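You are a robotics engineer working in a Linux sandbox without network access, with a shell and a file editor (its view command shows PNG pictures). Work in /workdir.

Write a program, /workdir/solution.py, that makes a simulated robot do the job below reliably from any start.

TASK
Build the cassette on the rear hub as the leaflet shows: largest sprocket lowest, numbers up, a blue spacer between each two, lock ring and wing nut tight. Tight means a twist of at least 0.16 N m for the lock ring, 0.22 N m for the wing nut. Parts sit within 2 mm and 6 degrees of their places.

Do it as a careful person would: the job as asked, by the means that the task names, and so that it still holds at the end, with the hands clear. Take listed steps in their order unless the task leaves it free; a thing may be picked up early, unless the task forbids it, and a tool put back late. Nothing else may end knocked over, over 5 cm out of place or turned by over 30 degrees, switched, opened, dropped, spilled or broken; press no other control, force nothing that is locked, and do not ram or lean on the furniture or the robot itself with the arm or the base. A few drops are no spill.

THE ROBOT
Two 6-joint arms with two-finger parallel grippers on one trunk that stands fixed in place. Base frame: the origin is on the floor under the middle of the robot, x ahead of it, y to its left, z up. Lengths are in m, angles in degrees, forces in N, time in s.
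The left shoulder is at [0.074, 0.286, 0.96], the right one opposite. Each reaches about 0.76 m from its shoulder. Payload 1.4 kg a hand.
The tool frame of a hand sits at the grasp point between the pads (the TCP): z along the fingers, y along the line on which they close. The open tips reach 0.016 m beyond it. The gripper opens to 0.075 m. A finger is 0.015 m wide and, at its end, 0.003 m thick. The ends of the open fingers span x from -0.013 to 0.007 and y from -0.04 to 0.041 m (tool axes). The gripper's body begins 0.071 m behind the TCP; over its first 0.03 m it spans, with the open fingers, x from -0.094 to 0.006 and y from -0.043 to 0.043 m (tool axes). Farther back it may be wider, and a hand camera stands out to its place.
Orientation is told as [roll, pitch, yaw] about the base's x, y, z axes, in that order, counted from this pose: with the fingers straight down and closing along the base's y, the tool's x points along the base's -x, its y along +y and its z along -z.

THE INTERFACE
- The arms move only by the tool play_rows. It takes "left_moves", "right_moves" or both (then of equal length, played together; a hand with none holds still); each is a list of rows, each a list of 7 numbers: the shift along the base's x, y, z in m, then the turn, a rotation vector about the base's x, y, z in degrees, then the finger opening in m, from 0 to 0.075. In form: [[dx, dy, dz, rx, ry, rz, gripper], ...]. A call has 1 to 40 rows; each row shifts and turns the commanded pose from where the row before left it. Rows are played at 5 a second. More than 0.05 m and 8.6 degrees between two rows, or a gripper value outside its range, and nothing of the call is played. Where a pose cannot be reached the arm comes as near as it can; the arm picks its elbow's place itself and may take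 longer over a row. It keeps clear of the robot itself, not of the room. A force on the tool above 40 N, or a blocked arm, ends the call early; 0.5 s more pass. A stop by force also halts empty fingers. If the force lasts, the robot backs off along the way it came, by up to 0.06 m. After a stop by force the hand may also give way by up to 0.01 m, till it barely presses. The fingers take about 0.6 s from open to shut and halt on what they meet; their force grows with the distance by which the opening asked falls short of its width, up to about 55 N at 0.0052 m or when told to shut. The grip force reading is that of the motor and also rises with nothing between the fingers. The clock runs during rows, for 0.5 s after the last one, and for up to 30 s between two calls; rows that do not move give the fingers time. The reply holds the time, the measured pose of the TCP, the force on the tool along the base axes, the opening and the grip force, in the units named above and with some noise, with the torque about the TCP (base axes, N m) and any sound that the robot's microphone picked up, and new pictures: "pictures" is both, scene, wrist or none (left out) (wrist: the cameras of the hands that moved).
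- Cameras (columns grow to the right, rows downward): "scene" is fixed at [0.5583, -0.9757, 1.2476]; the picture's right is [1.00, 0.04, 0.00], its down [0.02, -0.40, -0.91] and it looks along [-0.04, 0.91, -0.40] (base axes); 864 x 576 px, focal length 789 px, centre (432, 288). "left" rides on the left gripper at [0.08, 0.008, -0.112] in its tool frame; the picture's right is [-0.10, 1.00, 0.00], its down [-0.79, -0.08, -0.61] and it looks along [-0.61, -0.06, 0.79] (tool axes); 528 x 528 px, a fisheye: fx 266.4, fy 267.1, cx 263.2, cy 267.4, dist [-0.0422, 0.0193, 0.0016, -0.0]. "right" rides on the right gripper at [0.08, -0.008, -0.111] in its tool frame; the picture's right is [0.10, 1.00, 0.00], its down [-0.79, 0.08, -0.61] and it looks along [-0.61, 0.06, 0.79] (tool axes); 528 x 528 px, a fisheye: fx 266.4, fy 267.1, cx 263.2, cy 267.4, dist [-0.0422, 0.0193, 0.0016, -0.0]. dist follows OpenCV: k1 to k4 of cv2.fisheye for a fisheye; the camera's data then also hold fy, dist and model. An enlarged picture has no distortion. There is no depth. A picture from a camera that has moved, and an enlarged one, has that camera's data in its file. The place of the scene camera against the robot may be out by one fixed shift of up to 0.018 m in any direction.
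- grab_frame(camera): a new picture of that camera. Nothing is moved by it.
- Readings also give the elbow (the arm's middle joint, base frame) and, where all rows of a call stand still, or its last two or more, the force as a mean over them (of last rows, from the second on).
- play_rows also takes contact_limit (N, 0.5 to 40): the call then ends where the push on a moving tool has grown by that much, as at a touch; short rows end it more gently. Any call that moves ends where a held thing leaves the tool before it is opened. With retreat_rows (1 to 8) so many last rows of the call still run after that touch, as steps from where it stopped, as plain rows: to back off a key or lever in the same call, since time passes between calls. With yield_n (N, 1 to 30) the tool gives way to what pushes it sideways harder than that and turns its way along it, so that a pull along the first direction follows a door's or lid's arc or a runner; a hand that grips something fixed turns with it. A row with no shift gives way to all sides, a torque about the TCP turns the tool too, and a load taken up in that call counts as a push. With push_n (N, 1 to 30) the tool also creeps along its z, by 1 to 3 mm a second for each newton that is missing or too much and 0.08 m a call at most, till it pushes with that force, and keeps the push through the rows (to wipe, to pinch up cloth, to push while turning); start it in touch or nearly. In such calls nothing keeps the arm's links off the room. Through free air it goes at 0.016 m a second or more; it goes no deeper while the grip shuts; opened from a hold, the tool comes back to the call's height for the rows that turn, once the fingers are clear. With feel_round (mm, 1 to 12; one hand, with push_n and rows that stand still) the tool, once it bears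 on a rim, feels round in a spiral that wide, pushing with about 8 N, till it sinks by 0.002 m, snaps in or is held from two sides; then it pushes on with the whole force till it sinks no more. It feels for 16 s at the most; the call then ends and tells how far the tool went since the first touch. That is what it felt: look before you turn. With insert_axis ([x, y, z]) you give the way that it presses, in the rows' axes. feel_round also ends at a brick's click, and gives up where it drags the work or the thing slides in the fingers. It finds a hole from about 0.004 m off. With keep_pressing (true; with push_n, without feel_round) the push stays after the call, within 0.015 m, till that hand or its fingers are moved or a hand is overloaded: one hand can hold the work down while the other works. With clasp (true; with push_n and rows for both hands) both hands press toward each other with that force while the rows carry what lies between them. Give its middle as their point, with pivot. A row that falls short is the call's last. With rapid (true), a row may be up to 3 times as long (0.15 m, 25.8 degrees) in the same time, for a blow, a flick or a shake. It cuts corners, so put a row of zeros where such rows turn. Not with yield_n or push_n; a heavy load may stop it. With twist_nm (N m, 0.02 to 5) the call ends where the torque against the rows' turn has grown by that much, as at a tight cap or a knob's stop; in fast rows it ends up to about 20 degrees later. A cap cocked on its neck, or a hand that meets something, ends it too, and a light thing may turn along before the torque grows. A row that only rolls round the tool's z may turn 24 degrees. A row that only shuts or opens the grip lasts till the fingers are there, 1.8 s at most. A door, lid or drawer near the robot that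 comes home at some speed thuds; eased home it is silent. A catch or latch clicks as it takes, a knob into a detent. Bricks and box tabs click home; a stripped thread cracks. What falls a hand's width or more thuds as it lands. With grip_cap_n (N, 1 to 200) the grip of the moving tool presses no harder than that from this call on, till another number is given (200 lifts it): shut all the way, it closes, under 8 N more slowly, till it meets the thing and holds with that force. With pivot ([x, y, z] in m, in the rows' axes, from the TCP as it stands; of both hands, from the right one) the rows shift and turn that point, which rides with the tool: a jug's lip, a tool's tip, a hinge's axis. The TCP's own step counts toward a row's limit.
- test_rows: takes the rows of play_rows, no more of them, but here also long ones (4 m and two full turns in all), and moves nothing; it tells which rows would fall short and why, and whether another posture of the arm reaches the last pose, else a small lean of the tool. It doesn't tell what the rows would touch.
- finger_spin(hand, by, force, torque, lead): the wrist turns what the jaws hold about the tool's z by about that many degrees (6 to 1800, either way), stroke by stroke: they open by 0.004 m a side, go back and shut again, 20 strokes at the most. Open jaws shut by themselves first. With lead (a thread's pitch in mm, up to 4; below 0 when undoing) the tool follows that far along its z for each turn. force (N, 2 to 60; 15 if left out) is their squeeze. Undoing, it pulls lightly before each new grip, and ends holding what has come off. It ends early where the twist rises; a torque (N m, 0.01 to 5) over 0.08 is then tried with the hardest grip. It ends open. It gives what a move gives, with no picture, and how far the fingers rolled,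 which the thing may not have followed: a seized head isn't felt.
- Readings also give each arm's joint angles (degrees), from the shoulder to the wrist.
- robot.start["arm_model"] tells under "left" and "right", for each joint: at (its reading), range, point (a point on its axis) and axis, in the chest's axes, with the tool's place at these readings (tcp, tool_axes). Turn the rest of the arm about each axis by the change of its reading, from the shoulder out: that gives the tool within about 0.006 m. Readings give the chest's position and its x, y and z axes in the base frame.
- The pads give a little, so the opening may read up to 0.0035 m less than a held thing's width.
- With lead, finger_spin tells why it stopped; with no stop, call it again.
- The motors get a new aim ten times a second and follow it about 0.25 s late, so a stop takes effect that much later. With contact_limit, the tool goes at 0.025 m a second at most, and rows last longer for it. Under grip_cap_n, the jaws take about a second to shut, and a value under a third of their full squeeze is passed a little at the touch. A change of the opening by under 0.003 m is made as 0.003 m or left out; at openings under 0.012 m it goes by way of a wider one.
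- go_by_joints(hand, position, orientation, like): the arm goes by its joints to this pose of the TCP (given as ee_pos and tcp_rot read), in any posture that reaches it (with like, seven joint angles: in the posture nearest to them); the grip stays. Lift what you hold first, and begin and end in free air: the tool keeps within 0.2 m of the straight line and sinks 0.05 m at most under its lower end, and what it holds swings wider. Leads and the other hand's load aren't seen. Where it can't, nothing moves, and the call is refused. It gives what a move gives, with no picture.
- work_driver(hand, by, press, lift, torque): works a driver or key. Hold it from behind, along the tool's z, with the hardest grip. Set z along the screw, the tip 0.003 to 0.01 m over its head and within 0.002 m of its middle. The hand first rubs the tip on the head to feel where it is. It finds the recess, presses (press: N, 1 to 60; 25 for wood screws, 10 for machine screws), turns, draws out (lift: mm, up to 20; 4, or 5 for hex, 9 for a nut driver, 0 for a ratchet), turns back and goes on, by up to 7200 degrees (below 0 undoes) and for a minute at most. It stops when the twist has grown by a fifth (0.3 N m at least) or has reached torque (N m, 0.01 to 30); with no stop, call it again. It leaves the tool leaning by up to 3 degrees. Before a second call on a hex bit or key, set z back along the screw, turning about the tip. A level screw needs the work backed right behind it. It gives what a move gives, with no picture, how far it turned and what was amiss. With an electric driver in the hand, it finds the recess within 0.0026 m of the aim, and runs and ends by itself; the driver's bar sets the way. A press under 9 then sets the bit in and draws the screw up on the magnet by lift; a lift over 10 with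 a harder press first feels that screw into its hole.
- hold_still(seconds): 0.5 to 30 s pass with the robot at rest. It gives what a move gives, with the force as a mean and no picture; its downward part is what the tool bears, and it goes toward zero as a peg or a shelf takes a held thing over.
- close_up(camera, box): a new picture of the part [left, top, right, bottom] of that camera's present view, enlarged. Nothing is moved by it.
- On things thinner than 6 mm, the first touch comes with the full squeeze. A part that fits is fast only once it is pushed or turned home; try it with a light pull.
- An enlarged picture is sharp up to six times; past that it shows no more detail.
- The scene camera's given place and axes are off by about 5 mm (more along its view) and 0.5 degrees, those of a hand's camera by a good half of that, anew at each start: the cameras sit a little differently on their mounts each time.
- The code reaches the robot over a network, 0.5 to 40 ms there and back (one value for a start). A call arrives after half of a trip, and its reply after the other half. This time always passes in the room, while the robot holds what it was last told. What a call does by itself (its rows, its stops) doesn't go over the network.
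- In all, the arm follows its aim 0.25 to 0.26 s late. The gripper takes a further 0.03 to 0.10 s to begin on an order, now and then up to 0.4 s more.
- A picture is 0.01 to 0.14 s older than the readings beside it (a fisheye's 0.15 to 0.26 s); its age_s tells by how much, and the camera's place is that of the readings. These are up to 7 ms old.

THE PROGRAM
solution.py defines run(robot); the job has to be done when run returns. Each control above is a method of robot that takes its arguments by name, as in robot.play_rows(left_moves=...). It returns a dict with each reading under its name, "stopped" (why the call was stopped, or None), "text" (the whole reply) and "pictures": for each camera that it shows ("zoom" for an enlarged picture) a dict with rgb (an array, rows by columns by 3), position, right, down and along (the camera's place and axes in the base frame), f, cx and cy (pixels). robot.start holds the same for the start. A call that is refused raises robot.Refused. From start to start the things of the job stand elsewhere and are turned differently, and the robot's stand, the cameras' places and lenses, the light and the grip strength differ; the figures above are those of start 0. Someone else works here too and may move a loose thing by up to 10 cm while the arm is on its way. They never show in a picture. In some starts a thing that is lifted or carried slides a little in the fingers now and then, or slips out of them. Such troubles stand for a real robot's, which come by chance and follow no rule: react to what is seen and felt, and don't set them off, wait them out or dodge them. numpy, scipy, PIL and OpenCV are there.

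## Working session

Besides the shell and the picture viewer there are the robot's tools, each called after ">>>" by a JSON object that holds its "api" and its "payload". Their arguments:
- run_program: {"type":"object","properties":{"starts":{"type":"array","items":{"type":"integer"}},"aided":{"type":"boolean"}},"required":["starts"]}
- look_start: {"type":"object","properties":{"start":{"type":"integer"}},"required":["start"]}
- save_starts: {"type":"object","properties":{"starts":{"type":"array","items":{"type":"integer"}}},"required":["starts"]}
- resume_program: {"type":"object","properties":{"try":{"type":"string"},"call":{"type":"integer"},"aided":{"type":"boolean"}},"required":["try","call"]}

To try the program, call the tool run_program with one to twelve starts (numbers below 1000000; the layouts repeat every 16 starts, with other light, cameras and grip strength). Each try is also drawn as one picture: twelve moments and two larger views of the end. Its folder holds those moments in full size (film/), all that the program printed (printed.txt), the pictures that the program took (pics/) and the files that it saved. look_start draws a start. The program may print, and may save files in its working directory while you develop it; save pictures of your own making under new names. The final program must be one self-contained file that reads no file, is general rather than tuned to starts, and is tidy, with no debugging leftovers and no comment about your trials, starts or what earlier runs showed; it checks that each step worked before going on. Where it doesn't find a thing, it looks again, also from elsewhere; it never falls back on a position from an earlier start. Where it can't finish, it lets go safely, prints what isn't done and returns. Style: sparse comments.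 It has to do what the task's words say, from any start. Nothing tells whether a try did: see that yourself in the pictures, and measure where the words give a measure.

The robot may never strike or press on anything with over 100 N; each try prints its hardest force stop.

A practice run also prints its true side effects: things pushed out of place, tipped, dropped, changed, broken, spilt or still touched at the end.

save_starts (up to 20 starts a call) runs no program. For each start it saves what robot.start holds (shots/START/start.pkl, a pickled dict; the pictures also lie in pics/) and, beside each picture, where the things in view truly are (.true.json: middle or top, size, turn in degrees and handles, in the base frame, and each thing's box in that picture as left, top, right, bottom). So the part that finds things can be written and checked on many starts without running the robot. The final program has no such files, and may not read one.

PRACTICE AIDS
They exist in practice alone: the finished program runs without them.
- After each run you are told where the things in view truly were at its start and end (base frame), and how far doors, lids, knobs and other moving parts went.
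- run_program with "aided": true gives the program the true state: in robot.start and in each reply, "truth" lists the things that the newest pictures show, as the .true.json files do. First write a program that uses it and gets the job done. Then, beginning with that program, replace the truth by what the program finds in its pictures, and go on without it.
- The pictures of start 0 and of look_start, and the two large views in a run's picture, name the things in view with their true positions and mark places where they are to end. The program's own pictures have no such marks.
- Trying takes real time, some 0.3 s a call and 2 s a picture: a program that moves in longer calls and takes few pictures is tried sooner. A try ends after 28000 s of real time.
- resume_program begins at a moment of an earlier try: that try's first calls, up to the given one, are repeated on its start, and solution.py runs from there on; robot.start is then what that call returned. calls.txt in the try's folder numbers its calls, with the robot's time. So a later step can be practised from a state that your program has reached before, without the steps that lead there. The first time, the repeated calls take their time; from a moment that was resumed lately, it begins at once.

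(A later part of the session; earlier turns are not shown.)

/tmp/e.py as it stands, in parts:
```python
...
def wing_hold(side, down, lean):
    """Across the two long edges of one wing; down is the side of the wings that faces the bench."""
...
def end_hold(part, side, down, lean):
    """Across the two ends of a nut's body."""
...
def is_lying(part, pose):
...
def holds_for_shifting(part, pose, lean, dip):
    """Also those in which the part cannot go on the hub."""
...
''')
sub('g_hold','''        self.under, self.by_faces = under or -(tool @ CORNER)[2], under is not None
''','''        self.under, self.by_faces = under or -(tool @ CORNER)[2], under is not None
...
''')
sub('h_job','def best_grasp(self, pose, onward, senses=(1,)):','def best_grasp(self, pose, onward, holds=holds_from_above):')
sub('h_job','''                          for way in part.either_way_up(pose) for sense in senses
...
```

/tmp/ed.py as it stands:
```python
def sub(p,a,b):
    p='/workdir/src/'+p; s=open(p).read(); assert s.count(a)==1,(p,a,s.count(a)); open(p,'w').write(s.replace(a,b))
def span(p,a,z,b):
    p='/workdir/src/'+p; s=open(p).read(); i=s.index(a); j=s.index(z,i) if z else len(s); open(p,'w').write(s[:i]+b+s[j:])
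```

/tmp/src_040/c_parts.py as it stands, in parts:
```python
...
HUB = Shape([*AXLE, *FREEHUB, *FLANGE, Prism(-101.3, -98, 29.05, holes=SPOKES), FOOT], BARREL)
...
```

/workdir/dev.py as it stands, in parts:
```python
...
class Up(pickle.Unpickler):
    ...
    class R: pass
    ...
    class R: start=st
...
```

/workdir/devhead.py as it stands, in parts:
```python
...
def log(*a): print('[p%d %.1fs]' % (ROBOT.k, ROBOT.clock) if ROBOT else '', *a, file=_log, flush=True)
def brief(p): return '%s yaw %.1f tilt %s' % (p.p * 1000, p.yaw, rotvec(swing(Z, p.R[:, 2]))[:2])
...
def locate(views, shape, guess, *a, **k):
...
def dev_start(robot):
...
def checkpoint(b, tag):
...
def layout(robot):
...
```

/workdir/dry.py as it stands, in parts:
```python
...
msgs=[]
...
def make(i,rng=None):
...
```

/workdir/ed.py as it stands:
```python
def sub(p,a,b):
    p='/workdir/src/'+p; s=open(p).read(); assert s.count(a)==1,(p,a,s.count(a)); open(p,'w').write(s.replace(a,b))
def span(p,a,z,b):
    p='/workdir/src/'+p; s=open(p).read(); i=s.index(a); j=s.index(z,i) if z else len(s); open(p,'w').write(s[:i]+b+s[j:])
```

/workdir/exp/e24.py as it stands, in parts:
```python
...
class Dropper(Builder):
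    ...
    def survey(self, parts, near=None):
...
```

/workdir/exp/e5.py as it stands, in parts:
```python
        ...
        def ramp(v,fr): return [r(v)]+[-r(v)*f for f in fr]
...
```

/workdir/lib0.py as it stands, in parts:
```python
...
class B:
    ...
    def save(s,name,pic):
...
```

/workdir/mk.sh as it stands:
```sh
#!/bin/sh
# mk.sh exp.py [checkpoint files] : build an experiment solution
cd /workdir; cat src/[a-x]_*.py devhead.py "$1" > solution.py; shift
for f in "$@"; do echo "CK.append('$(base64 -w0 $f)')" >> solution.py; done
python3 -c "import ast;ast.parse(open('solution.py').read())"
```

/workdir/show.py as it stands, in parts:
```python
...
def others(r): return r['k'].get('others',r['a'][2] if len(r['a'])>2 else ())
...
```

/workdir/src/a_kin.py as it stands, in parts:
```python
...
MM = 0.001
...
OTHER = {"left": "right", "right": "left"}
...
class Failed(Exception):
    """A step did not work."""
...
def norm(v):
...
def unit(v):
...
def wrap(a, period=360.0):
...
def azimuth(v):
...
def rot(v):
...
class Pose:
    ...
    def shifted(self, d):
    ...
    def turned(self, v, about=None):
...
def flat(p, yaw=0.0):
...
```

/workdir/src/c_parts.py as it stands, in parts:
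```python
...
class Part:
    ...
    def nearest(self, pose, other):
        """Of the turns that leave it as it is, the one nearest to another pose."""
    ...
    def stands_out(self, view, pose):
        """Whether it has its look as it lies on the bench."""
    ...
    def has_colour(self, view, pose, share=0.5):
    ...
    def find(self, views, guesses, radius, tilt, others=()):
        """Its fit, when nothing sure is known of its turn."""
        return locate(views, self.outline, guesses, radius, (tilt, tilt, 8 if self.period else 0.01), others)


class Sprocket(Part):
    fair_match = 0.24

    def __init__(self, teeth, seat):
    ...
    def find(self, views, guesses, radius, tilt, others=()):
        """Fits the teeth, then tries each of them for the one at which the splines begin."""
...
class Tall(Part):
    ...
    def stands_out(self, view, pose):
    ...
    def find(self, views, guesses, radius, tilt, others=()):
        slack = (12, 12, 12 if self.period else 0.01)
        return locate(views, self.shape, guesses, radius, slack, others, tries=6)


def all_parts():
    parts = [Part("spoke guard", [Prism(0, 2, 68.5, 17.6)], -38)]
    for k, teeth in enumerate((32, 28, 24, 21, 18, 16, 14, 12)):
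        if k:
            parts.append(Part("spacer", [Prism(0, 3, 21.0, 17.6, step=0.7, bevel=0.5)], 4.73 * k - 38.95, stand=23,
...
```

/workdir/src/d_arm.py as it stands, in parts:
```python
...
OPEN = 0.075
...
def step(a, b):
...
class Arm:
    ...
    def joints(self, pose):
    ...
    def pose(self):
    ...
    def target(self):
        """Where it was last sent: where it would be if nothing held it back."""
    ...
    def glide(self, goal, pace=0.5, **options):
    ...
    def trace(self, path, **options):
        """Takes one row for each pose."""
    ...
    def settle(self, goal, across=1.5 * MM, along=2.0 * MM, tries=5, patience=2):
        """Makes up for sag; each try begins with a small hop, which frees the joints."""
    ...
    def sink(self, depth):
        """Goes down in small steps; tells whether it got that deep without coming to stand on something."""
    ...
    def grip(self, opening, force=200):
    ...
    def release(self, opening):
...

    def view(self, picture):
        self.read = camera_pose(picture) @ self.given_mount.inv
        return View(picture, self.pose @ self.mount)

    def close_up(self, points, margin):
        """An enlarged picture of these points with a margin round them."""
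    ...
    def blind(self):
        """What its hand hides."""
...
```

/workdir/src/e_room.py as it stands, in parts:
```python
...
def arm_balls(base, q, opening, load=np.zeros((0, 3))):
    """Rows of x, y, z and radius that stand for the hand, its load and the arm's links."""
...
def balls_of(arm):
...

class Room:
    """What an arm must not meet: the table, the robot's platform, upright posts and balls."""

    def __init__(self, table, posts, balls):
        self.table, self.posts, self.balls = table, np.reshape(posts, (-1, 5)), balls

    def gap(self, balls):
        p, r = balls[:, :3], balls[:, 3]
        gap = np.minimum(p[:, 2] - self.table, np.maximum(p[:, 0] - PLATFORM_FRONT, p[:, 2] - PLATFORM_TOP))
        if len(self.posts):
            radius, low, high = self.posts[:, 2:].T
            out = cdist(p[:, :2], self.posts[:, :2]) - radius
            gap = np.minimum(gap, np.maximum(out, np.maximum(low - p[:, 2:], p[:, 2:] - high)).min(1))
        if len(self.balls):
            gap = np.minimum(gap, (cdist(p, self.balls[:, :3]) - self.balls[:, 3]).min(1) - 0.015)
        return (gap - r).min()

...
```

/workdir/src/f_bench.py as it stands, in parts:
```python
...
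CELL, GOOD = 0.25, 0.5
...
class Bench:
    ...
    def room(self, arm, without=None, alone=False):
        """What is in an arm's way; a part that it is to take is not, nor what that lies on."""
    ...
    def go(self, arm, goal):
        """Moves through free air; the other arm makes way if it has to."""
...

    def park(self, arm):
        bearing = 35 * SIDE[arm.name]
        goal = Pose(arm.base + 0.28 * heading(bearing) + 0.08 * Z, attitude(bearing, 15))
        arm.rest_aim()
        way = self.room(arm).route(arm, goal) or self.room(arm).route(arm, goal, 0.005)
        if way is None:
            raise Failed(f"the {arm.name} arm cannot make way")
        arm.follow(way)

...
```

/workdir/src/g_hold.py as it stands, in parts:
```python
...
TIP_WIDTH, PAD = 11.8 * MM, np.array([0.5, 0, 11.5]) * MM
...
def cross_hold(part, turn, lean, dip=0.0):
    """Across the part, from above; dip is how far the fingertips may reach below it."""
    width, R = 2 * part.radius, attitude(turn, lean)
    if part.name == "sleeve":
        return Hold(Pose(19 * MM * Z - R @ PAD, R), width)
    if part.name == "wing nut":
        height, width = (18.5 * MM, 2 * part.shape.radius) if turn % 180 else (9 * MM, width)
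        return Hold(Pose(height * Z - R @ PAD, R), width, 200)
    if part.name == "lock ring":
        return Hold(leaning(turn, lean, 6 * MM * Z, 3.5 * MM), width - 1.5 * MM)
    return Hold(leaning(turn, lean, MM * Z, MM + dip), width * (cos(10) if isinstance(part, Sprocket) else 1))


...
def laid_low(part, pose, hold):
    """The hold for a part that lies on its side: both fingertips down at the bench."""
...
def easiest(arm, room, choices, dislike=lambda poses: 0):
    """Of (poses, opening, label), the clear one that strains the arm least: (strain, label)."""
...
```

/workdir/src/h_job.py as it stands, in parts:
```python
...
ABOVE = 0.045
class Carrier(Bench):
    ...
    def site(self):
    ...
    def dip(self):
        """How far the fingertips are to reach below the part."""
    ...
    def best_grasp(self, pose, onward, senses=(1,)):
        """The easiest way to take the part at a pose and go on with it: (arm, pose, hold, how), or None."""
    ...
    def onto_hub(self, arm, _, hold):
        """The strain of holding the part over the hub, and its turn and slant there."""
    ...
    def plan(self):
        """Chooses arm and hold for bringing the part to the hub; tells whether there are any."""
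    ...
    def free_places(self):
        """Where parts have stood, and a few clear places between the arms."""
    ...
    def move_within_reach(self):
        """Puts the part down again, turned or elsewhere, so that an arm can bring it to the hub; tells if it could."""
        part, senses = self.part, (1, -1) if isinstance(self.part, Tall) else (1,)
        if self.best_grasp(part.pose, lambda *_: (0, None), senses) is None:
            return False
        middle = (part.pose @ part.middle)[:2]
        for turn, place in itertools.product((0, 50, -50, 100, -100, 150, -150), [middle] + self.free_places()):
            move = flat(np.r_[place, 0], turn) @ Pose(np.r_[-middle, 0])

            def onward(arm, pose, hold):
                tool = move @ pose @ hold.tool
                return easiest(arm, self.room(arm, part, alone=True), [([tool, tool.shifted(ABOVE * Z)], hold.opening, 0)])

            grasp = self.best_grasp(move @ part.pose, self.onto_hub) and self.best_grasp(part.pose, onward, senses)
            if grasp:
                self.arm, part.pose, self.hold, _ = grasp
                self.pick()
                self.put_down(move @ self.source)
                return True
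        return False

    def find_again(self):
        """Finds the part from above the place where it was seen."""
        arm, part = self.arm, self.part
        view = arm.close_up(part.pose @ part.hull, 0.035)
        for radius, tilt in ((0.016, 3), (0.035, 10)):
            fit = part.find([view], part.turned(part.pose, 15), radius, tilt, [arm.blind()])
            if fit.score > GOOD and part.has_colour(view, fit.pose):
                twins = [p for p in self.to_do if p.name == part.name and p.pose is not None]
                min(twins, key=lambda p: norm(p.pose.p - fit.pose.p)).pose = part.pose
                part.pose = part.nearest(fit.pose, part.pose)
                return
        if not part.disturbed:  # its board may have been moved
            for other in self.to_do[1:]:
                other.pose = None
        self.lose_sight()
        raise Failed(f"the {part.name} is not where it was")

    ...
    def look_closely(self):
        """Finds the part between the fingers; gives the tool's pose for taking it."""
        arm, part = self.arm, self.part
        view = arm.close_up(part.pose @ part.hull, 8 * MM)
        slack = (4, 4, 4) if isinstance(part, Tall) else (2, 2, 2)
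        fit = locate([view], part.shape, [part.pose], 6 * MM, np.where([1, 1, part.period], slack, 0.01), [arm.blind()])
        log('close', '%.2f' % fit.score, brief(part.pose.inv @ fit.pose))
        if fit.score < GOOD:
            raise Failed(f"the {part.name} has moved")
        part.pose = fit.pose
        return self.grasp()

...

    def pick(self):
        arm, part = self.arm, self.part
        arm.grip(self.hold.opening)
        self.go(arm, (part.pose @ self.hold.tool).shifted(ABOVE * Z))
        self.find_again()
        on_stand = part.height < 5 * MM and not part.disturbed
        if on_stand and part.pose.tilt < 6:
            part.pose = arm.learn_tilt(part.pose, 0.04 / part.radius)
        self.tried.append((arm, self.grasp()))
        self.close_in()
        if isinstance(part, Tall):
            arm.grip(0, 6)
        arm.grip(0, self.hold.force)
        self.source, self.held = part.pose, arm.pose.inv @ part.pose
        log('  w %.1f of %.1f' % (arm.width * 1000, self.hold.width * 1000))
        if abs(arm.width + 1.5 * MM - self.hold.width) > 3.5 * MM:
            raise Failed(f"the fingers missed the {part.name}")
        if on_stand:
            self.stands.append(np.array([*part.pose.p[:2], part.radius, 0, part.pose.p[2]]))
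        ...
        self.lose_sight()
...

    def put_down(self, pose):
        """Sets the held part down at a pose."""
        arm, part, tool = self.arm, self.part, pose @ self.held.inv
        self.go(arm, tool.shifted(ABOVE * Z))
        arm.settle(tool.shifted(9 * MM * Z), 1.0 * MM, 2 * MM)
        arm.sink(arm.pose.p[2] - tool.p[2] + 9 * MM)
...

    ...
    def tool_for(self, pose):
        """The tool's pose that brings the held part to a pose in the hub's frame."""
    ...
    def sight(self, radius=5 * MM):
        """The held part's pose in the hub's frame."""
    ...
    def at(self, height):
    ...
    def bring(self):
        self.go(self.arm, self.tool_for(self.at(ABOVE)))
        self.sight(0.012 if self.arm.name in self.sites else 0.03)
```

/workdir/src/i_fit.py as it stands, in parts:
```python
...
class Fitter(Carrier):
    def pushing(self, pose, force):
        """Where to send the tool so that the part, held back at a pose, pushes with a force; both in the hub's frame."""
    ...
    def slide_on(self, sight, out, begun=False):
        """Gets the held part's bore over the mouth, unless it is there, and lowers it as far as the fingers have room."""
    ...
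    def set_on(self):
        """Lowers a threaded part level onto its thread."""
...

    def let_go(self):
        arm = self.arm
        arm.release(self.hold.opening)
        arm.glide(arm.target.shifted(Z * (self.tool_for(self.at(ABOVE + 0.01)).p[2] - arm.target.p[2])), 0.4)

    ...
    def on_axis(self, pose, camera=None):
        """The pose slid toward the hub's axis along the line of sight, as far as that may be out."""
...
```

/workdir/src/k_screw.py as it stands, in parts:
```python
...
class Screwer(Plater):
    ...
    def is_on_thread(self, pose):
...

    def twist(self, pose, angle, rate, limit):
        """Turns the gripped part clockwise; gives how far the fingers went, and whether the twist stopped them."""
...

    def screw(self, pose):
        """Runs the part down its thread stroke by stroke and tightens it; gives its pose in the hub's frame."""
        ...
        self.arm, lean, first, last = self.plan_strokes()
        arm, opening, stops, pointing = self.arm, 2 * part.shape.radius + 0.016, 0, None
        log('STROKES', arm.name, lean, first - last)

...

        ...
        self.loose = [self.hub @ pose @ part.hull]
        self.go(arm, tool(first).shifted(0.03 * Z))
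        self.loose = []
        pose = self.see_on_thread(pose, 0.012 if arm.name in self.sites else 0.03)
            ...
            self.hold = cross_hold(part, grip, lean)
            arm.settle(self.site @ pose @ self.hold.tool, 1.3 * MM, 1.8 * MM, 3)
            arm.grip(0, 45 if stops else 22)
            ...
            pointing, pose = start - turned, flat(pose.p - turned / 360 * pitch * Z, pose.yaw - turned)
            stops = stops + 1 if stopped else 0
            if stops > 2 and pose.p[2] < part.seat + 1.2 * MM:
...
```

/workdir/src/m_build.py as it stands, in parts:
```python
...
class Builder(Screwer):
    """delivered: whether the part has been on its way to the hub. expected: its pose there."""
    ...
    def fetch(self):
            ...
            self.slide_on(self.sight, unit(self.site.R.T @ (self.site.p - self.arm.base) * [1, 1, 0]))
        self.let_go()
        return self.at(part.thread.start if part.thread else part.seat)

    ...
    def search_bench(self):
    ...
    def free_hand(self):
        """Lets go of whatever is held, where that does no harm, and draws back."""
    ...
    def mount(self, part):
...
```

```bash
cd /workdir && sed -i "s#p='/workdir/src/'+p;#p='/workdir/src/'+p+('' if p.endswith('.py') else '.py');#" ed.py && python3 - <<'E'
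s=open('/tmp/e.py').read()
i=s.index("sub('g_hold','''        self.under"); j=s.index("sub('h_job','def best_grasp")
exec(s[:i]+s[j:])
sub('c_parts','''        return locate(views, self.outline, guesses, radius, (tilt, tilt, 8 if self.period else 0.01), others)
''','''        return locate(views, self.outline, guesses, radius, (tilt, tilt, 8 if self.period else 0.01), others)

    def refit(self, view, others):
        """Its fit close to where it was last seen."""
        return locate([view], self.shape, [self.pose], 6 * MM, (2, 2, 2 if self.period else 0.01), others)
''')
sub('c_parts','''        return locate(views, self.shape, guesses, radius, slack, others, tries=6)
''','''        return locate(views, self.shape, guesses, radius, slack, others, tries=6)

    def refit(self, view, others):
        rolls, slack = (0, -17, 17) if self.period and self.pose.tilt > 60 else (0,), (4, 4, 4 if self.period else 0.01)
        fits = [locate([view], self.shape, [self.pose @ flat(0 * Z, roll)], 6 * MM, slack, others) for roll in rolls]
        return max(fits, key=lambda fit: fit.score + 0.02 * (fit is fits[0]))
''')
span('h_job','        view = arm.close_up(part.pose @ part.hull, 0.035)','        if not part.disturbed:  # its board','''        view, fits = arm.close_up(part.pose @ part.hull, 0.035), []
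        for radius, tilt in ((0.016, 3), (0.035, 10)):
            if not any(part.stands_out(view, fit.pose) for fit in fits):
                fit = part.find([view], part.turned(part.pose, 15), radius, tilt, [arm.blind()])
                fits += [fit] if fit.score > GOOD and part.has_colour(view, fit.pose) else []
        if fits:
            found = max(fits, key=lambda fit: fit.score).pose
            twins = [p for p in self.to_do if p.name == part.name and p.pose is not None]
            min(twins, key=lambda p: norm(p.pose.p - found.p)).pose = part.pose
            part.pose = part.nearest(found, part.pose)
            return
''')
span('h_job','        view = arm.close_up(part.pose @ part.hull, 8 * MM)\n        slack','    def pick(self)','''        fit = part.refit(arm.close_up(part.pose @ part.hull, 8 * MM), [arm.blind()])
        log('close', '%.2f' % fit.score, brief(part.pose.inv @ fit.pose))
        if fit.score < GOOD:
            raise Failed(f"the {part.name} has moved")
        part.pose = fit.pose
        return self.grasp()

    def grasp(self):
        part = self.part
        if is_lying(part, part.pose) and not part.period:
            self.hold = laid_low(part, part.pose, self.hold)
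        if is_lying(part, part.pose) and (self.hold.tool @ PAD)[0] * part.pose.R[2, 0] < -2.5 * MM:
            raise Failed(f"that side of the {part.name} rests on the bench")
        return part.pose @ self.hold.tool

    def close_in(self):
        """Brings the open fingers down round the part, as deep as the hold asks or what it lies on allows."""
        arm, part, hover = self.arm, self.part, self.dip() + 4 * MM
        play = (self.hold.opening - self.hold.width) / 2
        arm.glide(self.grasp().shifted((hover + 0.01) * Z))
        tool = self.look_closely()
        for attempt in range(4):
            for _ in range(3):
                arm.settle(tool.shifted(hover * Z), min(1.3 * MM, play / 3), 2 * MM)
                tool = self.look_closely()
                if norm((tool.p - arm.pose.p)[:2]) < 1.8 * MM and abs((tool.inv @ arm.pose.p)[1]) < 0.4 * play:
                    break
            free, before = arm.sink(arm.pose.p[2] - tool.p[2]), part.pose
            log('  sank', free, step(tool, arm.pose) * [1e3, 1e3, 1e3, 1, 1, 1])
            if not free and arm.pose.p[2] - tool.p[2] > hover:
                break
            fit = part.refit(arm.close_up(part.pose @ part.hull, 8 * MM), [arm.blind()])
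            miss = (fit.pose @ self.hold.tool).inv @ arm.pose @ PAD - PAD
            log('  down', '%.2f' % fit.score, miss * 1000, 'tipped %.1f' % (before.inv @ fit.pose).tilt)
            beside = fit.score > 0.4 and abs(miss[1]) < play - 0.4 * MM
            if beside and (max(abs(miss[0]), -miss[2]) < (2.7 + attempt) * MM or attempt == 2):
                part.pose = fit.pose
                return
            arm.glide(tool.shifted((hover + 4 * MM) * Z))
            tool = self.look_closely()
        raise Failed(f"something keeps the fingers from the {part.name}")

    def approach(self, tool):
        """Goes to a place above a pose, with the way down to it clear of the other arm."""
        self.make_room(self.arm, [tool])
        self.go(self.arm, tool.shifted(ABOVE * Z))

''')
sub('h_job','''        self.go(arm, (part.pose @ self.hold.tool).shifted(ABOVE * Z))
        self.find_again()
''','''        self.tried.append((arm, part.pose @ self.hold.tool))
        self.approach(part.pose @ self.hold.tool)
        self.tried.pop()
        self.find_again()
''')
sub('h_job','''        self.go(arm, tool.shifted(ABOVE * Z))
        arm.settle(tool.shifted(9''','''        self.approach(tool)
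        arm.settle(tool.shifted(9''')
sub('h_job','''        self.go(self.arm, self.tool_for(self.at(ABOVE)))
''','''        self.approach(self.tool_for(self.at(0)))
''')
sub('f_bench','''    def park(self, arm):''','''    def make_room(self, arm, poses):
        """Sends the other arm away if it stands near any of these poses."""
        other = self.arms[OTHER[arm.name]]
        near = Room(-np.inf, [], balls_of(other))
        if any(near.gap_to_balls(arm_balls(arm.base, arm.joints(pose), OPEN, arm.load)) < 0.03 for pose in poses):
            self.park(other)

    def park(self, arm):''')
sub('f_bench','''        near = Room(-np.inf, [], balls_of(other))
        if any(near.gap_to_balls(arm_balls(arm.base, arm.joints(pose), OPEN, arm.load)) < 0.03 for pose in poses):''','''        if any(gap_between(arm_balls(arm.base, arm.joints(pose), OPEN, arm.load), balls_of(other)) < 0.05 for pose in poses):''')
sub('e_room','''class Room:''','''def gap_between(balls, others):
    return (cdist(balls[:, :3], others[:, :3]) - balls[:, 3:] - others[:, 3]).min(initial=np.inf)


class Room:''')
sub('e_room','''        if len(self.balls):
            gap = np.minimum(gap, (cdist(p, self.balls[:, :3]) - self.balls[:, 3]).min(1) - 0.015)
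        return (gap - r).min()''','''        return min((gap - r).min(), gap_between(balls, self.balls) - 0.015)''')
sub('d_arm','''    def view(self, picture):''','''    def withdraw(self, height, pace):
        """Goes up by a height, square to the line on which the fingers close."""
        across = self.target.R[:, 1]
        way = Z - across * across[2]
        self.glide(self.target.shifted(way * height / max(way[2], 0.5)), pace)

    def view(self, picture):''')
sub('i_fit','''        arm.glide(arm.target.shifted(Z * (self.tool_for(self.at(ABOVE + 0.01)).p[2] - arm.target.p[2])), 0.4)''','''        arm.withdraw(self.tool_for(self.at(ABOVE + 0.01)).p[2] - arm.target.p[2], 0.4)''')
E
grep -n "ABOVE \* Z), 0.3" src/*.py; sed -n 60,118p src/a_kin.py
```

```text
src/h_job.py:208:        arm.glide((self.source @ self.hold.tool).shifted(ABOVE * Z), 0.3)
src/m_build.py:99:        arm.glide(arm.target.shifted(ABOVE * Z), 0.3)
def azimuth(v):
    return atan(v[1], v[0])


def rot(v):
    return cv2.Rodrigues(np.radians(np.asarray(v, float)))[0]


def rotvec(m):
    v = np.array([m[2, 1] - m[1, 2], m[0, 2] - m[2, 0], m[1, 0] - m[0, 1]]) / 2
    angle = atan(norm(v), (np.trace(m) - 1) / 2)
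    return unit(v) * angle if angle < 170 else np.degrees(cv2.Rodrigues(m)[0].ravel())


def swing(a, b):
    """The shortest turn that brings direction a to direction b."""
    c = np.cross(a, b)
    return rot(unit(c) * atan(norm(c), a @ b))


class Pose:
    def __init__(self, p=(0.0, 0.0, 0.0), R=None):
        self.p = np.array(p, float)
        self.R = np.eye(3) if R is None else np.array(R, float)

    def __matmul__(self, other):
        if isinstance(other, Pose):
            return Pose(self.p + self.R @ other.p, self.R @ other.R)
        return np.asarray(other) @ self.R.T + self.p

    @property
    def inv(self):
        return Pose(-self.R.T @ self.p, self.R.T)

    @property
    def yaw(self):
        return azimuth(swing(self.R[:, 2], Z) @ self.R[:, 0])

    @property
    def tilt(self):
        return atan(norm(self.R[:2, 2]), self.R[2, 2])

    def shifted(self, d):
        return Pose(self.p + d, self.R)

    def turned(self, v, about=None):
        m = rot(v)
        about = self.p if about is None else about
        return Pose(about + m @ (self.p - about), m @ self.R)


def flat(p, yaw=0.0):
    return Pose(p, rot(Z * yaw))


RING = heading(np.arange(0, 360, 45))
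DOWN = np.diag([-1.0, 1.0, -1.0])
```

```bash
cd /workdir && python3 - <<'E'
exec(open('/workdir/ed.py').read())
sub('h_job','''        if is_lying(part, part.pose) and (self.hold.tool @ PAD)[0]''','''        elif is_lying(part, part.pose) and (self.hold.tool @ PAD)[0]''')
sub('m_build','''        arm.glide(arm.target.shifted(ABOVE * Z), 0.3)''','''        arm.withdraw(ABOVE, 0.3)''')
span('m_build','''        if part.name == "lock ring":
            self.set_on()''','        self.let_go()\n        return self.at(part.thread','        self.put_on()\n')
sub('i_fit','''    def let_go(self):''','''    def put_on(self):
        if self.part.name == "lock ring":
            self.set_on()
        else:
            self.slide_on(self.sight, unit(self.site.R.T @ (self.site.p - self.arm.base) * [1, 1, 0]))

    def let_go(self):''')
span('k_screw','    def twist(','    def screw(','''    def twist(self, pose, angle, rate, limit, press=0.0):
        """Turns the gripped part clockwise; gives how far the fingers went, and whether the twist stopped them."""
        arm, before, pitch = self.arm, self.arm.read, self.part.thread.pitch
        rows = ramp((0, 0), (0, press, 3 * bool(press)), (angle, press, int(angle / rate) + 1), (angle, 0, 2 * bool(press)))
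        arm.trace([self.pushing(flat(pose.p - a / 360 * pitch * Z, pose.yaw - a), -force * Z) for a, force in rows],
                  twist_nm=limit)
        turned = -wrap(Pose(R=arm.read.R @ before.R.T).yaw + angle / 2) + angle / 2
        log('  twist', '%.0f of %.0f' % (turned, angle), arm.stopped, arm.force, arm.torque, 'w %.1f' % (arm.width * 1000))
        return turned, "torque" in (arm.stopped or "")

    def has_caught(self, pose):
        """Whether the gripped part is still on its thread; if it has come off, it is put on again."""
        self.arm.load, self.yaw, self.slant = self.held @ self.part.hull, pose.yaw, 0.0
        found = self.on_axis(self.sight(7 * MM), self.site.inv @ (self.arm.pose @ self.arm.mount).p)
        log('  CAUGHT', self.is_on_thread(found), brief(found))
        if not self.is_on_thread(found):
            self.put_on()
        return self.is_on_thread(found)

''')
sub('k_screw','''        arm, opening, stops, pointing = self.arm, 2 * part.shape.radius + 0.016, 0, None''','''        arm, opening, stops, pointing, run_down = self.arm, 2 * part.shape.radius + 0.024, 0, None, 0''')
sub('k_screw','''        self.go(arm, tool(first).shifted(0.03 * Z))
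''','''        self.make_room(arm, [tool(turn) for turn in np.linspace(first, last, 5)])
        self.go(arm, tool(first).shifted(0.03 * Z))
''')
span('k_screw','''            arm.settle(self.site @ pose @ self.hold.tool''','''            stops = stops + 1''','''            self.held, angle, loose = self.hold.tool.inv, start - last, run_down < 200 and not stops
            arm.settle(self.tool_for(pose), 1.3 * MM, 1.8 * MM, 3)
            arm.grip(0, 45 if stops else 22)
            rate, limit = (1.5, tight + 0.14) if stops else (7, 0.15)
            turned, stopped = self.twist(pose, angle, rate, limit, 3.0 * loose)
            pointing, pose = start - turned, flat(pose.p - turned / 360 * pitch * Z, pose.yaw - turned)
            run_down = run_down + turned if not loose or self.has_caught(pose) else 0
            arm.release(opening)
''')
E
sed -n '/def screw/,$p' src/k_screw.py; cat dry.py | head -70; cat exp/e22.py
```

```text
    def screw(self, pose):
        """Runs the part down its thread stroke by stroke and tightens it; gives its pose in the hub's frame."""
        part, (_, pitch, tight) = self.part, self.part.thread
        self.arm, lean, first, last = self.plan_strokes()
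        arm, opening, stops, pointing, run_down = self.arm, 2 * part.shape.radius + 0.024, 0, None, 0
        log('STROKES', arm.name, lean, first - last)

        def tool(turn, grip=0):
            return self.site @ flat(pose.p, turn - grip) @ cross_hold(part, grip, lean).tool

        arm.grip(opening)
        self.loose = [self.hub @ pose @ part.hull]
        self.make_room(arm, [tool(turn) for turn in np.linspace(first, last, 5)])
        self.go(arm, tool(first).shifted(0.03 * Z))
        self.loose = []
        pose = self.see_on_thread(pose, 0.012 if arm.name in self.sites else 0.03)
        arm.glide(tool(first))
        for _ in range(60):
            start = first - (first - pose.yaw) % 90 if part.period == 180 else first
            if stops:
                start = start - 90 if start - 90 > last + 30 else start
            grip = int(round(start - pose.yaw)) % 360 if part.period == 180 else 0
            arm.follow([tool(turn, grip) for turn in np.linspace(pointing or first, start, 12)])
            pose = self.see_on_thread(pose, 5 * MM)
            pose = pose if part.period == 180 else flat(pose.p, start)
            self.hold = cross_hold(part, grip, lean)
            self.held, angle, loose = self.hold.tool.inv, start - last, run_down < 200 and not stops
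            arm.settle(self.tool_for(pose), 1.3 * MM, 1.8 * MM, 3)
            arm.grip(0, 45 if stops else 22)
            rate, limit = (1.5, tight + 0.14) if stops else (7, 0.15)
            turned, stopped = self.twist(pose, angle, rate, limit, 3.0 * loose)
            pointing, pose = start - turned, flat(pose.p - turned / 360 * pitch * Z, pose.yaw - turned)
            run_down = run_down + turned if not loose or self.has_caught(pose) else 0
            arm.release(opening)
            stops = stops + 1 if stopped else 0
            if stops > 2 and pose.p[2] < part.seat + 1.2 * MM:
                arm.glide(arm.target.shifted(ABOVE * Z))
                return pose
        raise Failed(f"the {part.name} does not get tight")
"""dry run of the logic with a perfect arm and vision that returns its guess"""
import dev, sys, pickle, traceback
from dev import *
class Fake:
    class Refused(Exception): pass
    def __init__(s,b):
        s.b=b; s.pose={h:a.read for h,a in b.arms.items()}; s.w={h:.075 for h in HANDS}; s.t=0; s.tw=0; s.short={}; s.n=0
    def reply(s,stopped=None):
        d=dict(stopped=stopped,text='')
        for h in HANDS:
            m=s.pose[h].R@DOWN
            d.update({h+'_tcp_rot':[atan(m[2,1],m[2,2]),-np.degrees(np.arcsin(np.clip(m[2,0],-1,1))),atan(m[1,0],m[0,0])],h+'_ee_pos':s.pose[h].p,h+'_width':s.w[h],h+'_wrist_force':[0]*3,h+'_wrist_torque':[0]*3})
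        return d
    def play_rows(s,left_moves=None,right_moves=None,**k):
        h,rows=('left',left_moves) if left_moves else ('right',right_moves); assert 1<=len(rows)<=40; s.n+=1
        for r in np.array(rows):
            if norm(r[:3])>.05 or norm(r[3:6])>8.6: print('REFUSED',r); raise s.Refused('row too long')
            s.pose[h]=Pose(s.pose[h].p+r[:3],rot(r[3:6])@s.pose[h].R); s.t+=.2
            if inverse(s.b.arms[h].base,s.pose[h])[1]<-1: s.note(h)
        s.t+=.5; s.w[h]=r[6] or s.b.hold.width-.0015
        if 'twist_nm' in k:
            s.tw+=1
            if s.b.site.inv@s.pose[h]@s.b.hold.tool.inv@np.zeros(3)@Z<s.b.part.seat+.0003: return s.reply('torque')
        return s.reply()
    def note(s,h):
        q,sp=inverse(s.b.arms[h].base,s.pose[h]); key=(s.b.part.name[:5],'<'.join(f.name for f in traceback.extract_stack()[::-1][3:6]),'j%d'%np.minimum(q-LOW,HIGH-q).argmin())
        s.short[key]=min(s.short.get(key,0),round(sp))
    def close_up(s,camera,box):
        a=s.b.arms[camera]; c=s.pose[camera]@a.given_mount
        return dict(pictures=dict(zoom=dict(rgb=np.zeros((32,32,3),np.uint8),position=c.p,right=c.R[:,0],down=c.R[:,1],along=c.R[:,2],f=900,cx=16,cy=16)))
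class F:
    def __init__(s,p): s.pose,s.score=p,.9
dev.locate=lambda views,shape,guesses,*a,**k: F(guesses[len(guesses)//2] if len(guesses)<40 else guesses[0])
dev.Sprocket.find=lambda s,views,guesses,*a,**k: dev.locate(views,None,guesses)
dev.Part.has_colour=lambda *a:True
msgs=[]
dev.log=lambda *a: msgs.append(' '.join(map(str,a))) if a[0] in('STROKES','TROUBLE','  MISS','NOT ON HUB') or 'STRAY' in a[0] else None
def make(i,rng=None):
    b=synthetic(i,rng); r=Fake(b)
    for a in b.arms.values(): a.robot=r
    b.go(b.arms['left'],b.choose_post(b.hub.p)); b.post,b.hub_by_readings=b.arms['left'].aim,b.hub
    return b,r
if __name__=='__main__':
  for i in map(int,sys.argv[1:]):
    b,r=make(i); msgs.clear()
    try:
        for p in b.parts: b.mount(p)
        b.stand_back()
    except Exception: traceback.print_exc(limit=-3)
    print(i,len(b.built),'t %.0f calls %d '%(r.t,r.n),r.short,sorted(m for m in set(msgs) if 'MISS' not in m)[:5])
def run(robot):
    robot=dev_start(robot); b=restore(Builder) if CK else Builder(robot)
    try:
        if b.hub is None: b.survey(b.parts)
        for k in range(16,20):
            p=b.parts[k]
            if p in b.built: continue
            checkpoint(b,'p%d'%k)
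            b.mount(p)
        checkpoint(b,'p20')
    except Exception: log(traceback.format_exc())
```

```bash
cd /workdir && python3 - <<'E'
exec(open('/workdir/ed.py').read())
sub('k_screw','''            self.held, angle, loose = self.hold.tool.inv, start - last, run_down < 200 and not stops
''','''            self.held, angle = self.hold.tool.inv, start - last
            loose = run_down < 200 and pose.p[2] > part.thread.start - 1.8 * MM
''')
E
cat > /tmp/f.py <<'E'
import sys; sys.argv=sys.argv[:1]
exec(open('/workdir/dry.py').read())
dev.log=lambda *a: msgs.append(' '.join(map(str,a))) if a[0] in('=====','TROUBLE','NOT ON HUB') else None
def one(lay,at,az,roll):
    b,r=make(lay); msgs.clear()
    for p in b.parts[:19]:
        if p.height<5*MM: b.stands.append(np.array([*p.pose.p[:2],p.radius,0,p.pose.p[2]]))
        else: b.clearings.append(p.pose@p.middle)
        p.pose=None; p.place=flat(p.seat*Z); b.built.append(p)
    n=b.parts[19]; at=n.pose.p[:2] if at is None else at
    n.pose=Pose([*at,b.table+.0183],rot(Z*(az+90))@rot(X*90)@rot(Z*roll)); b.part=n; b.tried=[]; t=time.time(); out=[]
    for k in range(3):
        if b.plan(): out.append('%s lean %.0f strain %.0f'%(b.arm.name,np.degrees(np.arccos(-b.hold.tool.R[2,2])),b.onto_hub(b.arm,0,b.hold)[0])); break
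        p0=n.pose
        if not b.move_within_reach(): out.append('STUCK'); break
        out.append('move %s w%.0f by %.0f mm %.0f deg'%(b.arm.name,b.hold.width*1e4,norm((n.pose@n.middle-p0@n.middle)[:2])*1e3,wrap(azimuth(n.pose.R[:,2])-azimuth(p0.R[:,2])))); n.pose.p[2]=p0.p[2]
    print(lay,az,roll,'%.1fs'%(time.time()-t),out,r.short)
for a in ((0,(.39,-.411),110,16),(5,(.31,-.243),104,17),(7,(.252,-.208),-81,-17),(8,(.297,-.234),137,0)): one(*a)
for lay in (6,7):
  for az in range(0,360,60):
    for roll in (17,-17): one(lay,None,az,roll)
E
timeout 550 python3 - < /tmp/f.py
```

```text
Traceback (most recent call last):
  File "<stdin>", line 18, in <module>
  File "<stdin>", line 15, in one
  File "solution_src", line 1470, in move_within_reach
  File "solution_src", line 1425, in best_grasp
  File "solution_src", line 1437, in onto_hub
  File "solution_src", line 1368, in easiest
  File "solution_src", line 1368, in <genexpr>
  File "solution_src", line 992, in fits
  File "solution_src", line 987, in gap
  File "solution_src", line 971, in gap_between
TypeError: list indices must be integers or slices, not tuple
```

```bash
cd /workdir && sed -i 's/np.reshape(posts, (-1, 5)), balls/np.reshape(posts, (-1, 5)), np.reshape(balls, (-1, 4))/' src/e_room.py && timeout 570 python3 - < /tmp/f.py
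```

```text
0 110 16 0.3s ['move right w130 by 406 mm -0 deg', 'right lean 75 strain 2'] {}
5 104 17 0.0s ['right lean 75 strain 2'] {}
7 -81 -17 0.0s ['right lean 75 strain 2'] {}
8 137 0 0.0s ['right lean 75 strain 2'] {}
6 0 17 0.0s ['right lean 75 strain 2'] {}
6 0 -17 0.0s ['right lean 75 strain 2'] {}
6 60 17 0.0s ['right lean 75 strain 2'] {}
6 60 -17 0.0s ['right lean 75 strain 2'] {}
6 120 17 0.2s ['move right w130 by 126 mm -0 deg', 'right lean 75 strain 2'] {}
6 120 -17 0.0s ['right lean 75 strain 2'] {}
6 180 17 0.3s ['move right w130 by 137 mm -0 deg', 'left lean 75 strain 2'] {}
6 180 -17 0.2s ['move right w130 by 137 mm -0 deg', 'right lean 75 strain 2'] {}
6 240 17 0.0s ['right lean 75 strain 2'] {}
6 240 -17 0.3s ['move right w130 by 254 mm 0 deg', 'left lean 75 strain 2'] {}
6 300 17 0.0s ['right lean 75 strain 2'] {}
6 300 -17 0.0s ['right lean 75 strain 2'] {}
7 0 17 0.0s ['right lean 75 strain 2'] {}
7 0 -17 0.0s ['right lean 75 strain 2'] {}
7 60 17 0.0s ['right lean 75 strain 2'] {}
7 60 -17 0.0s ['right lean 75 strain 2'] {}
7 120 17 0.2s ['move right w130 by 127 mm -0 deg', 'right lean 85 strain 2'] {}
7 120 -17 0.0s ['right lean 75 strain 2'] {}
7 180 17 0.2s ['move right w130 by 138 mm -0 deg', 'left lean 88 strain 19'] {}
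7 180 -17 0.2s ['move right w130 by 138 mm -0 deg', 'right lean 88 strain 2'] {}
7 240 17 0.1s ['right lean 75 strain 2'] {}
7 240 -17 0.2s ['move right w130 by 146 mm 0 deg', 'left lean 85 strain 9'] {}
7 300 17 0.0s ['right lean 75 strain 2'] {}
7 300 -17 0.0s ['right lean 75 strain 2'] {}
```

```bash
cd /workdir && python3 - <<'E'
exec(open('/workdir/ed.py').read())
sub('h_job','''        for turn, place in itertools.product((0, 50, -50, 100, -100, 150, -150), [middle] + self.free_places()):
''','''        places = self.free_places() + [middle] if part.disturbed else [middle] + self.free_places()
        for place, turn in itertools.product(places, (0, 50, -50, 100, -100, 150, -150)):
''')
E
cat > /tmp/f.py <<'E'
from dev import *
n=all_parts()[19]; pose=Pose([0,0,.0093],rot(X*90)@rot(Z*17)); down=-np.sign(pose.R[2,1])*Y
ims=[]
for hold in (wing_hold(1,down,72),end_hold(n,1,down,90)):
  tool=pose@hold.tool
  for ax in ((0,1),(0,2),(1,2)):
    im=np.full((400,400,3),255,np.uint8); P=lambda p:(np.c_[p[:,ax[0]],-p[:,ax[1]]]*5000+[200,200+80*(ax[1]==2)]).astype(np.int32)
    for b in n.shape.bodies:
        pts=b.points if isinstance(b,Block) else n.hull[:24]
        cv2.polylines(im,[cv2.convexHull(P(pose@pts))],True,(0,0,0),1)
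    for w,col in ((hold.width,(255,0,0)),(hold.opening,(0,160,0))):
        for s in (1,-1):
            tip=np.array([(6.8,0,16.2),(-5,0,16.2),(6.8,2.9,16.2),(-5,2.9,16.2),(6.8,0,8),(-11.6,0,8),(6.8,4.6,8),(-11.6,3.3,8)])*MM*[1,s,1]+Y*s*w/2
            cv2.polylines(im,[cv2.convexHull(P(tool@tip))],True,col,1)
    if ax[1]==2: cv2.line(im,(0,280),(400,280),(150,100,0))
    ims.append(im)
  print(np.linalg.det(hold.tool.R),(hold.tool@PAD)*1e3)
Image.fromarray(np.vstack([np.hstack(ims[:3]),np.hstack(ims[3:])])).save('/tmp/m.png')
E
timeout 100 python3 - < /tmp/f.py
```

```text
0.9999999999999999 [17.82 -1.65 15.4 ]
1.0 [0.5 3.  6. ]
```

View /tmp/m.png

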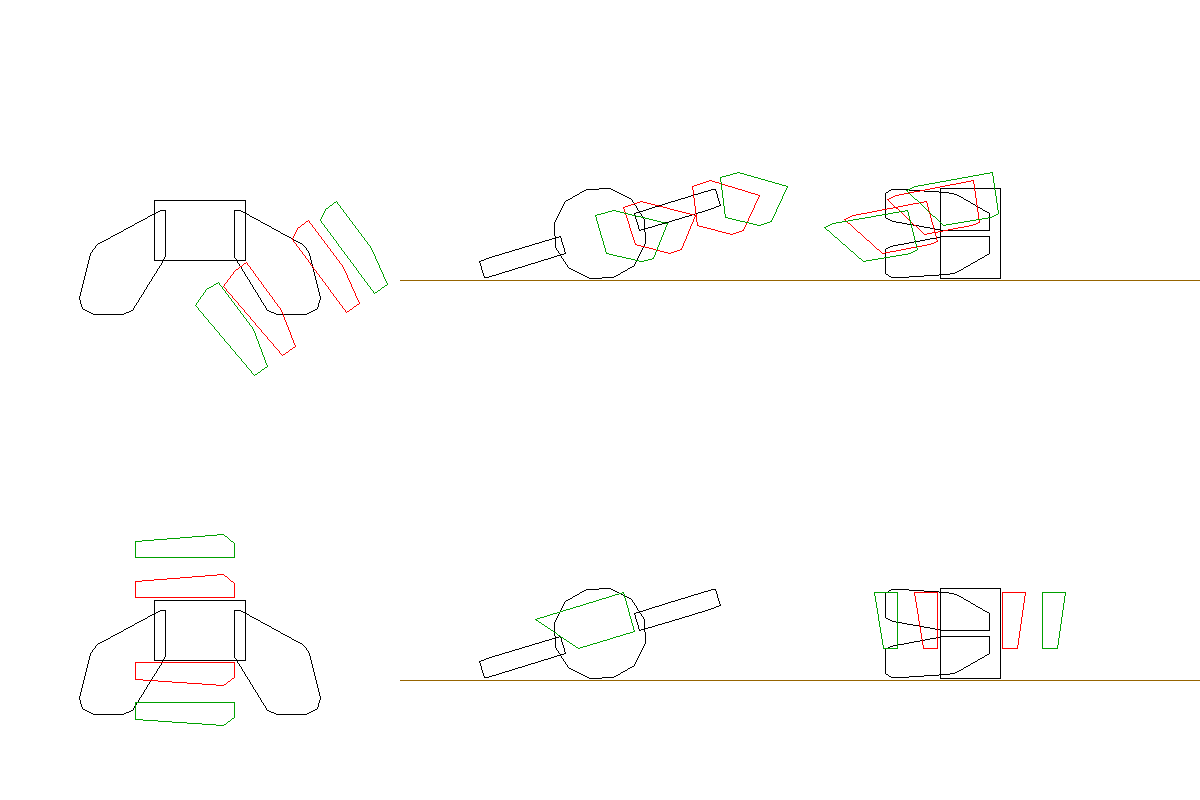

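```bash
cd /workdir && cat > exp/e25.py <<'E'
class Done(Exception): pass
class Short(Builder):
    strokes = 0
    def twist(self, pose, angle, rate, limit, press=0.0):
        if not press: self.strokes += 1
        if self.strokes > 1: raise Done
        return Builder.twist(self, pose, angle, rate, limit, press)
def shuffle(b, p, holds, turns):
    b.part, b.tried = p, []
    for attempt in range(3):
        try:
            if p.pose is None: b.search_bench()
            middle = (p.pose @ p.middle)[:2]
            for turn in turns:
                move = flat(np.r_[middle, 0], turn) @ Pose(np.r_[-middle, 0])
                def onward(arm, pose, hold):
                    tool = move @ pose @ hold.tool
                    return easiest(arm, b.room(arm, p, alone=True), [([tool, tool.shifted(ABOVE * Z)], hold.opening, 0)])
                g = b.best_grasp(p.pose, onward, holds)
                if g:
                    b.arm, p.pose, b.hold, _ = g; log('=====', p.name, b.arm.name, 'shuffle %.0f' % (b.hold.width * 1e4), turn)
                    d = p.disturbed; b.pick(); b.put_down(move @ b.source)
                    if not isinstance(p, Tall): p.disturbed = d; b.stands.pop()
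                    return
            log('NO GRASP'); return
        except Failed as t: log('TROUBLE', t); b.free_hand()
def run(robot):
    robot=dev_start(robot); b=Short(robot); n = layout(robot)
    try:
        b.survey(b.parts); checkpoint(b, 'p0'); nut = b.parts[19]
        ends = lambda *a: [h for h in holds_for_shifting(*a) if h.force == 25]
        if nut.pose.tilt > 60:
            shuffle(b, nut, ends, (-50, 50, 0)); shuffle(b, nut, holds_from_above, (-30, 30, 0)); nut.disturbed = False
        else:
            for k in (11, 11, 11, 13, 2, 7): shuffle(b, b.parts[k], holds_from_above, (0,)) if k in (11, 7) else None
        for p in ([b.parts[16]] if n == 2 else [b.parts[17]] if n == 1 else []) + ([] if n == 2 else [nut]):
            checkpoint(b, 'q'); b.mount(p); b.built.clear()
    except Done: log('RESULT caught')
    except Exception: log(traceback.format_exc())
E
./mk.sh exp/e25.py
```

```text
(no output)
```

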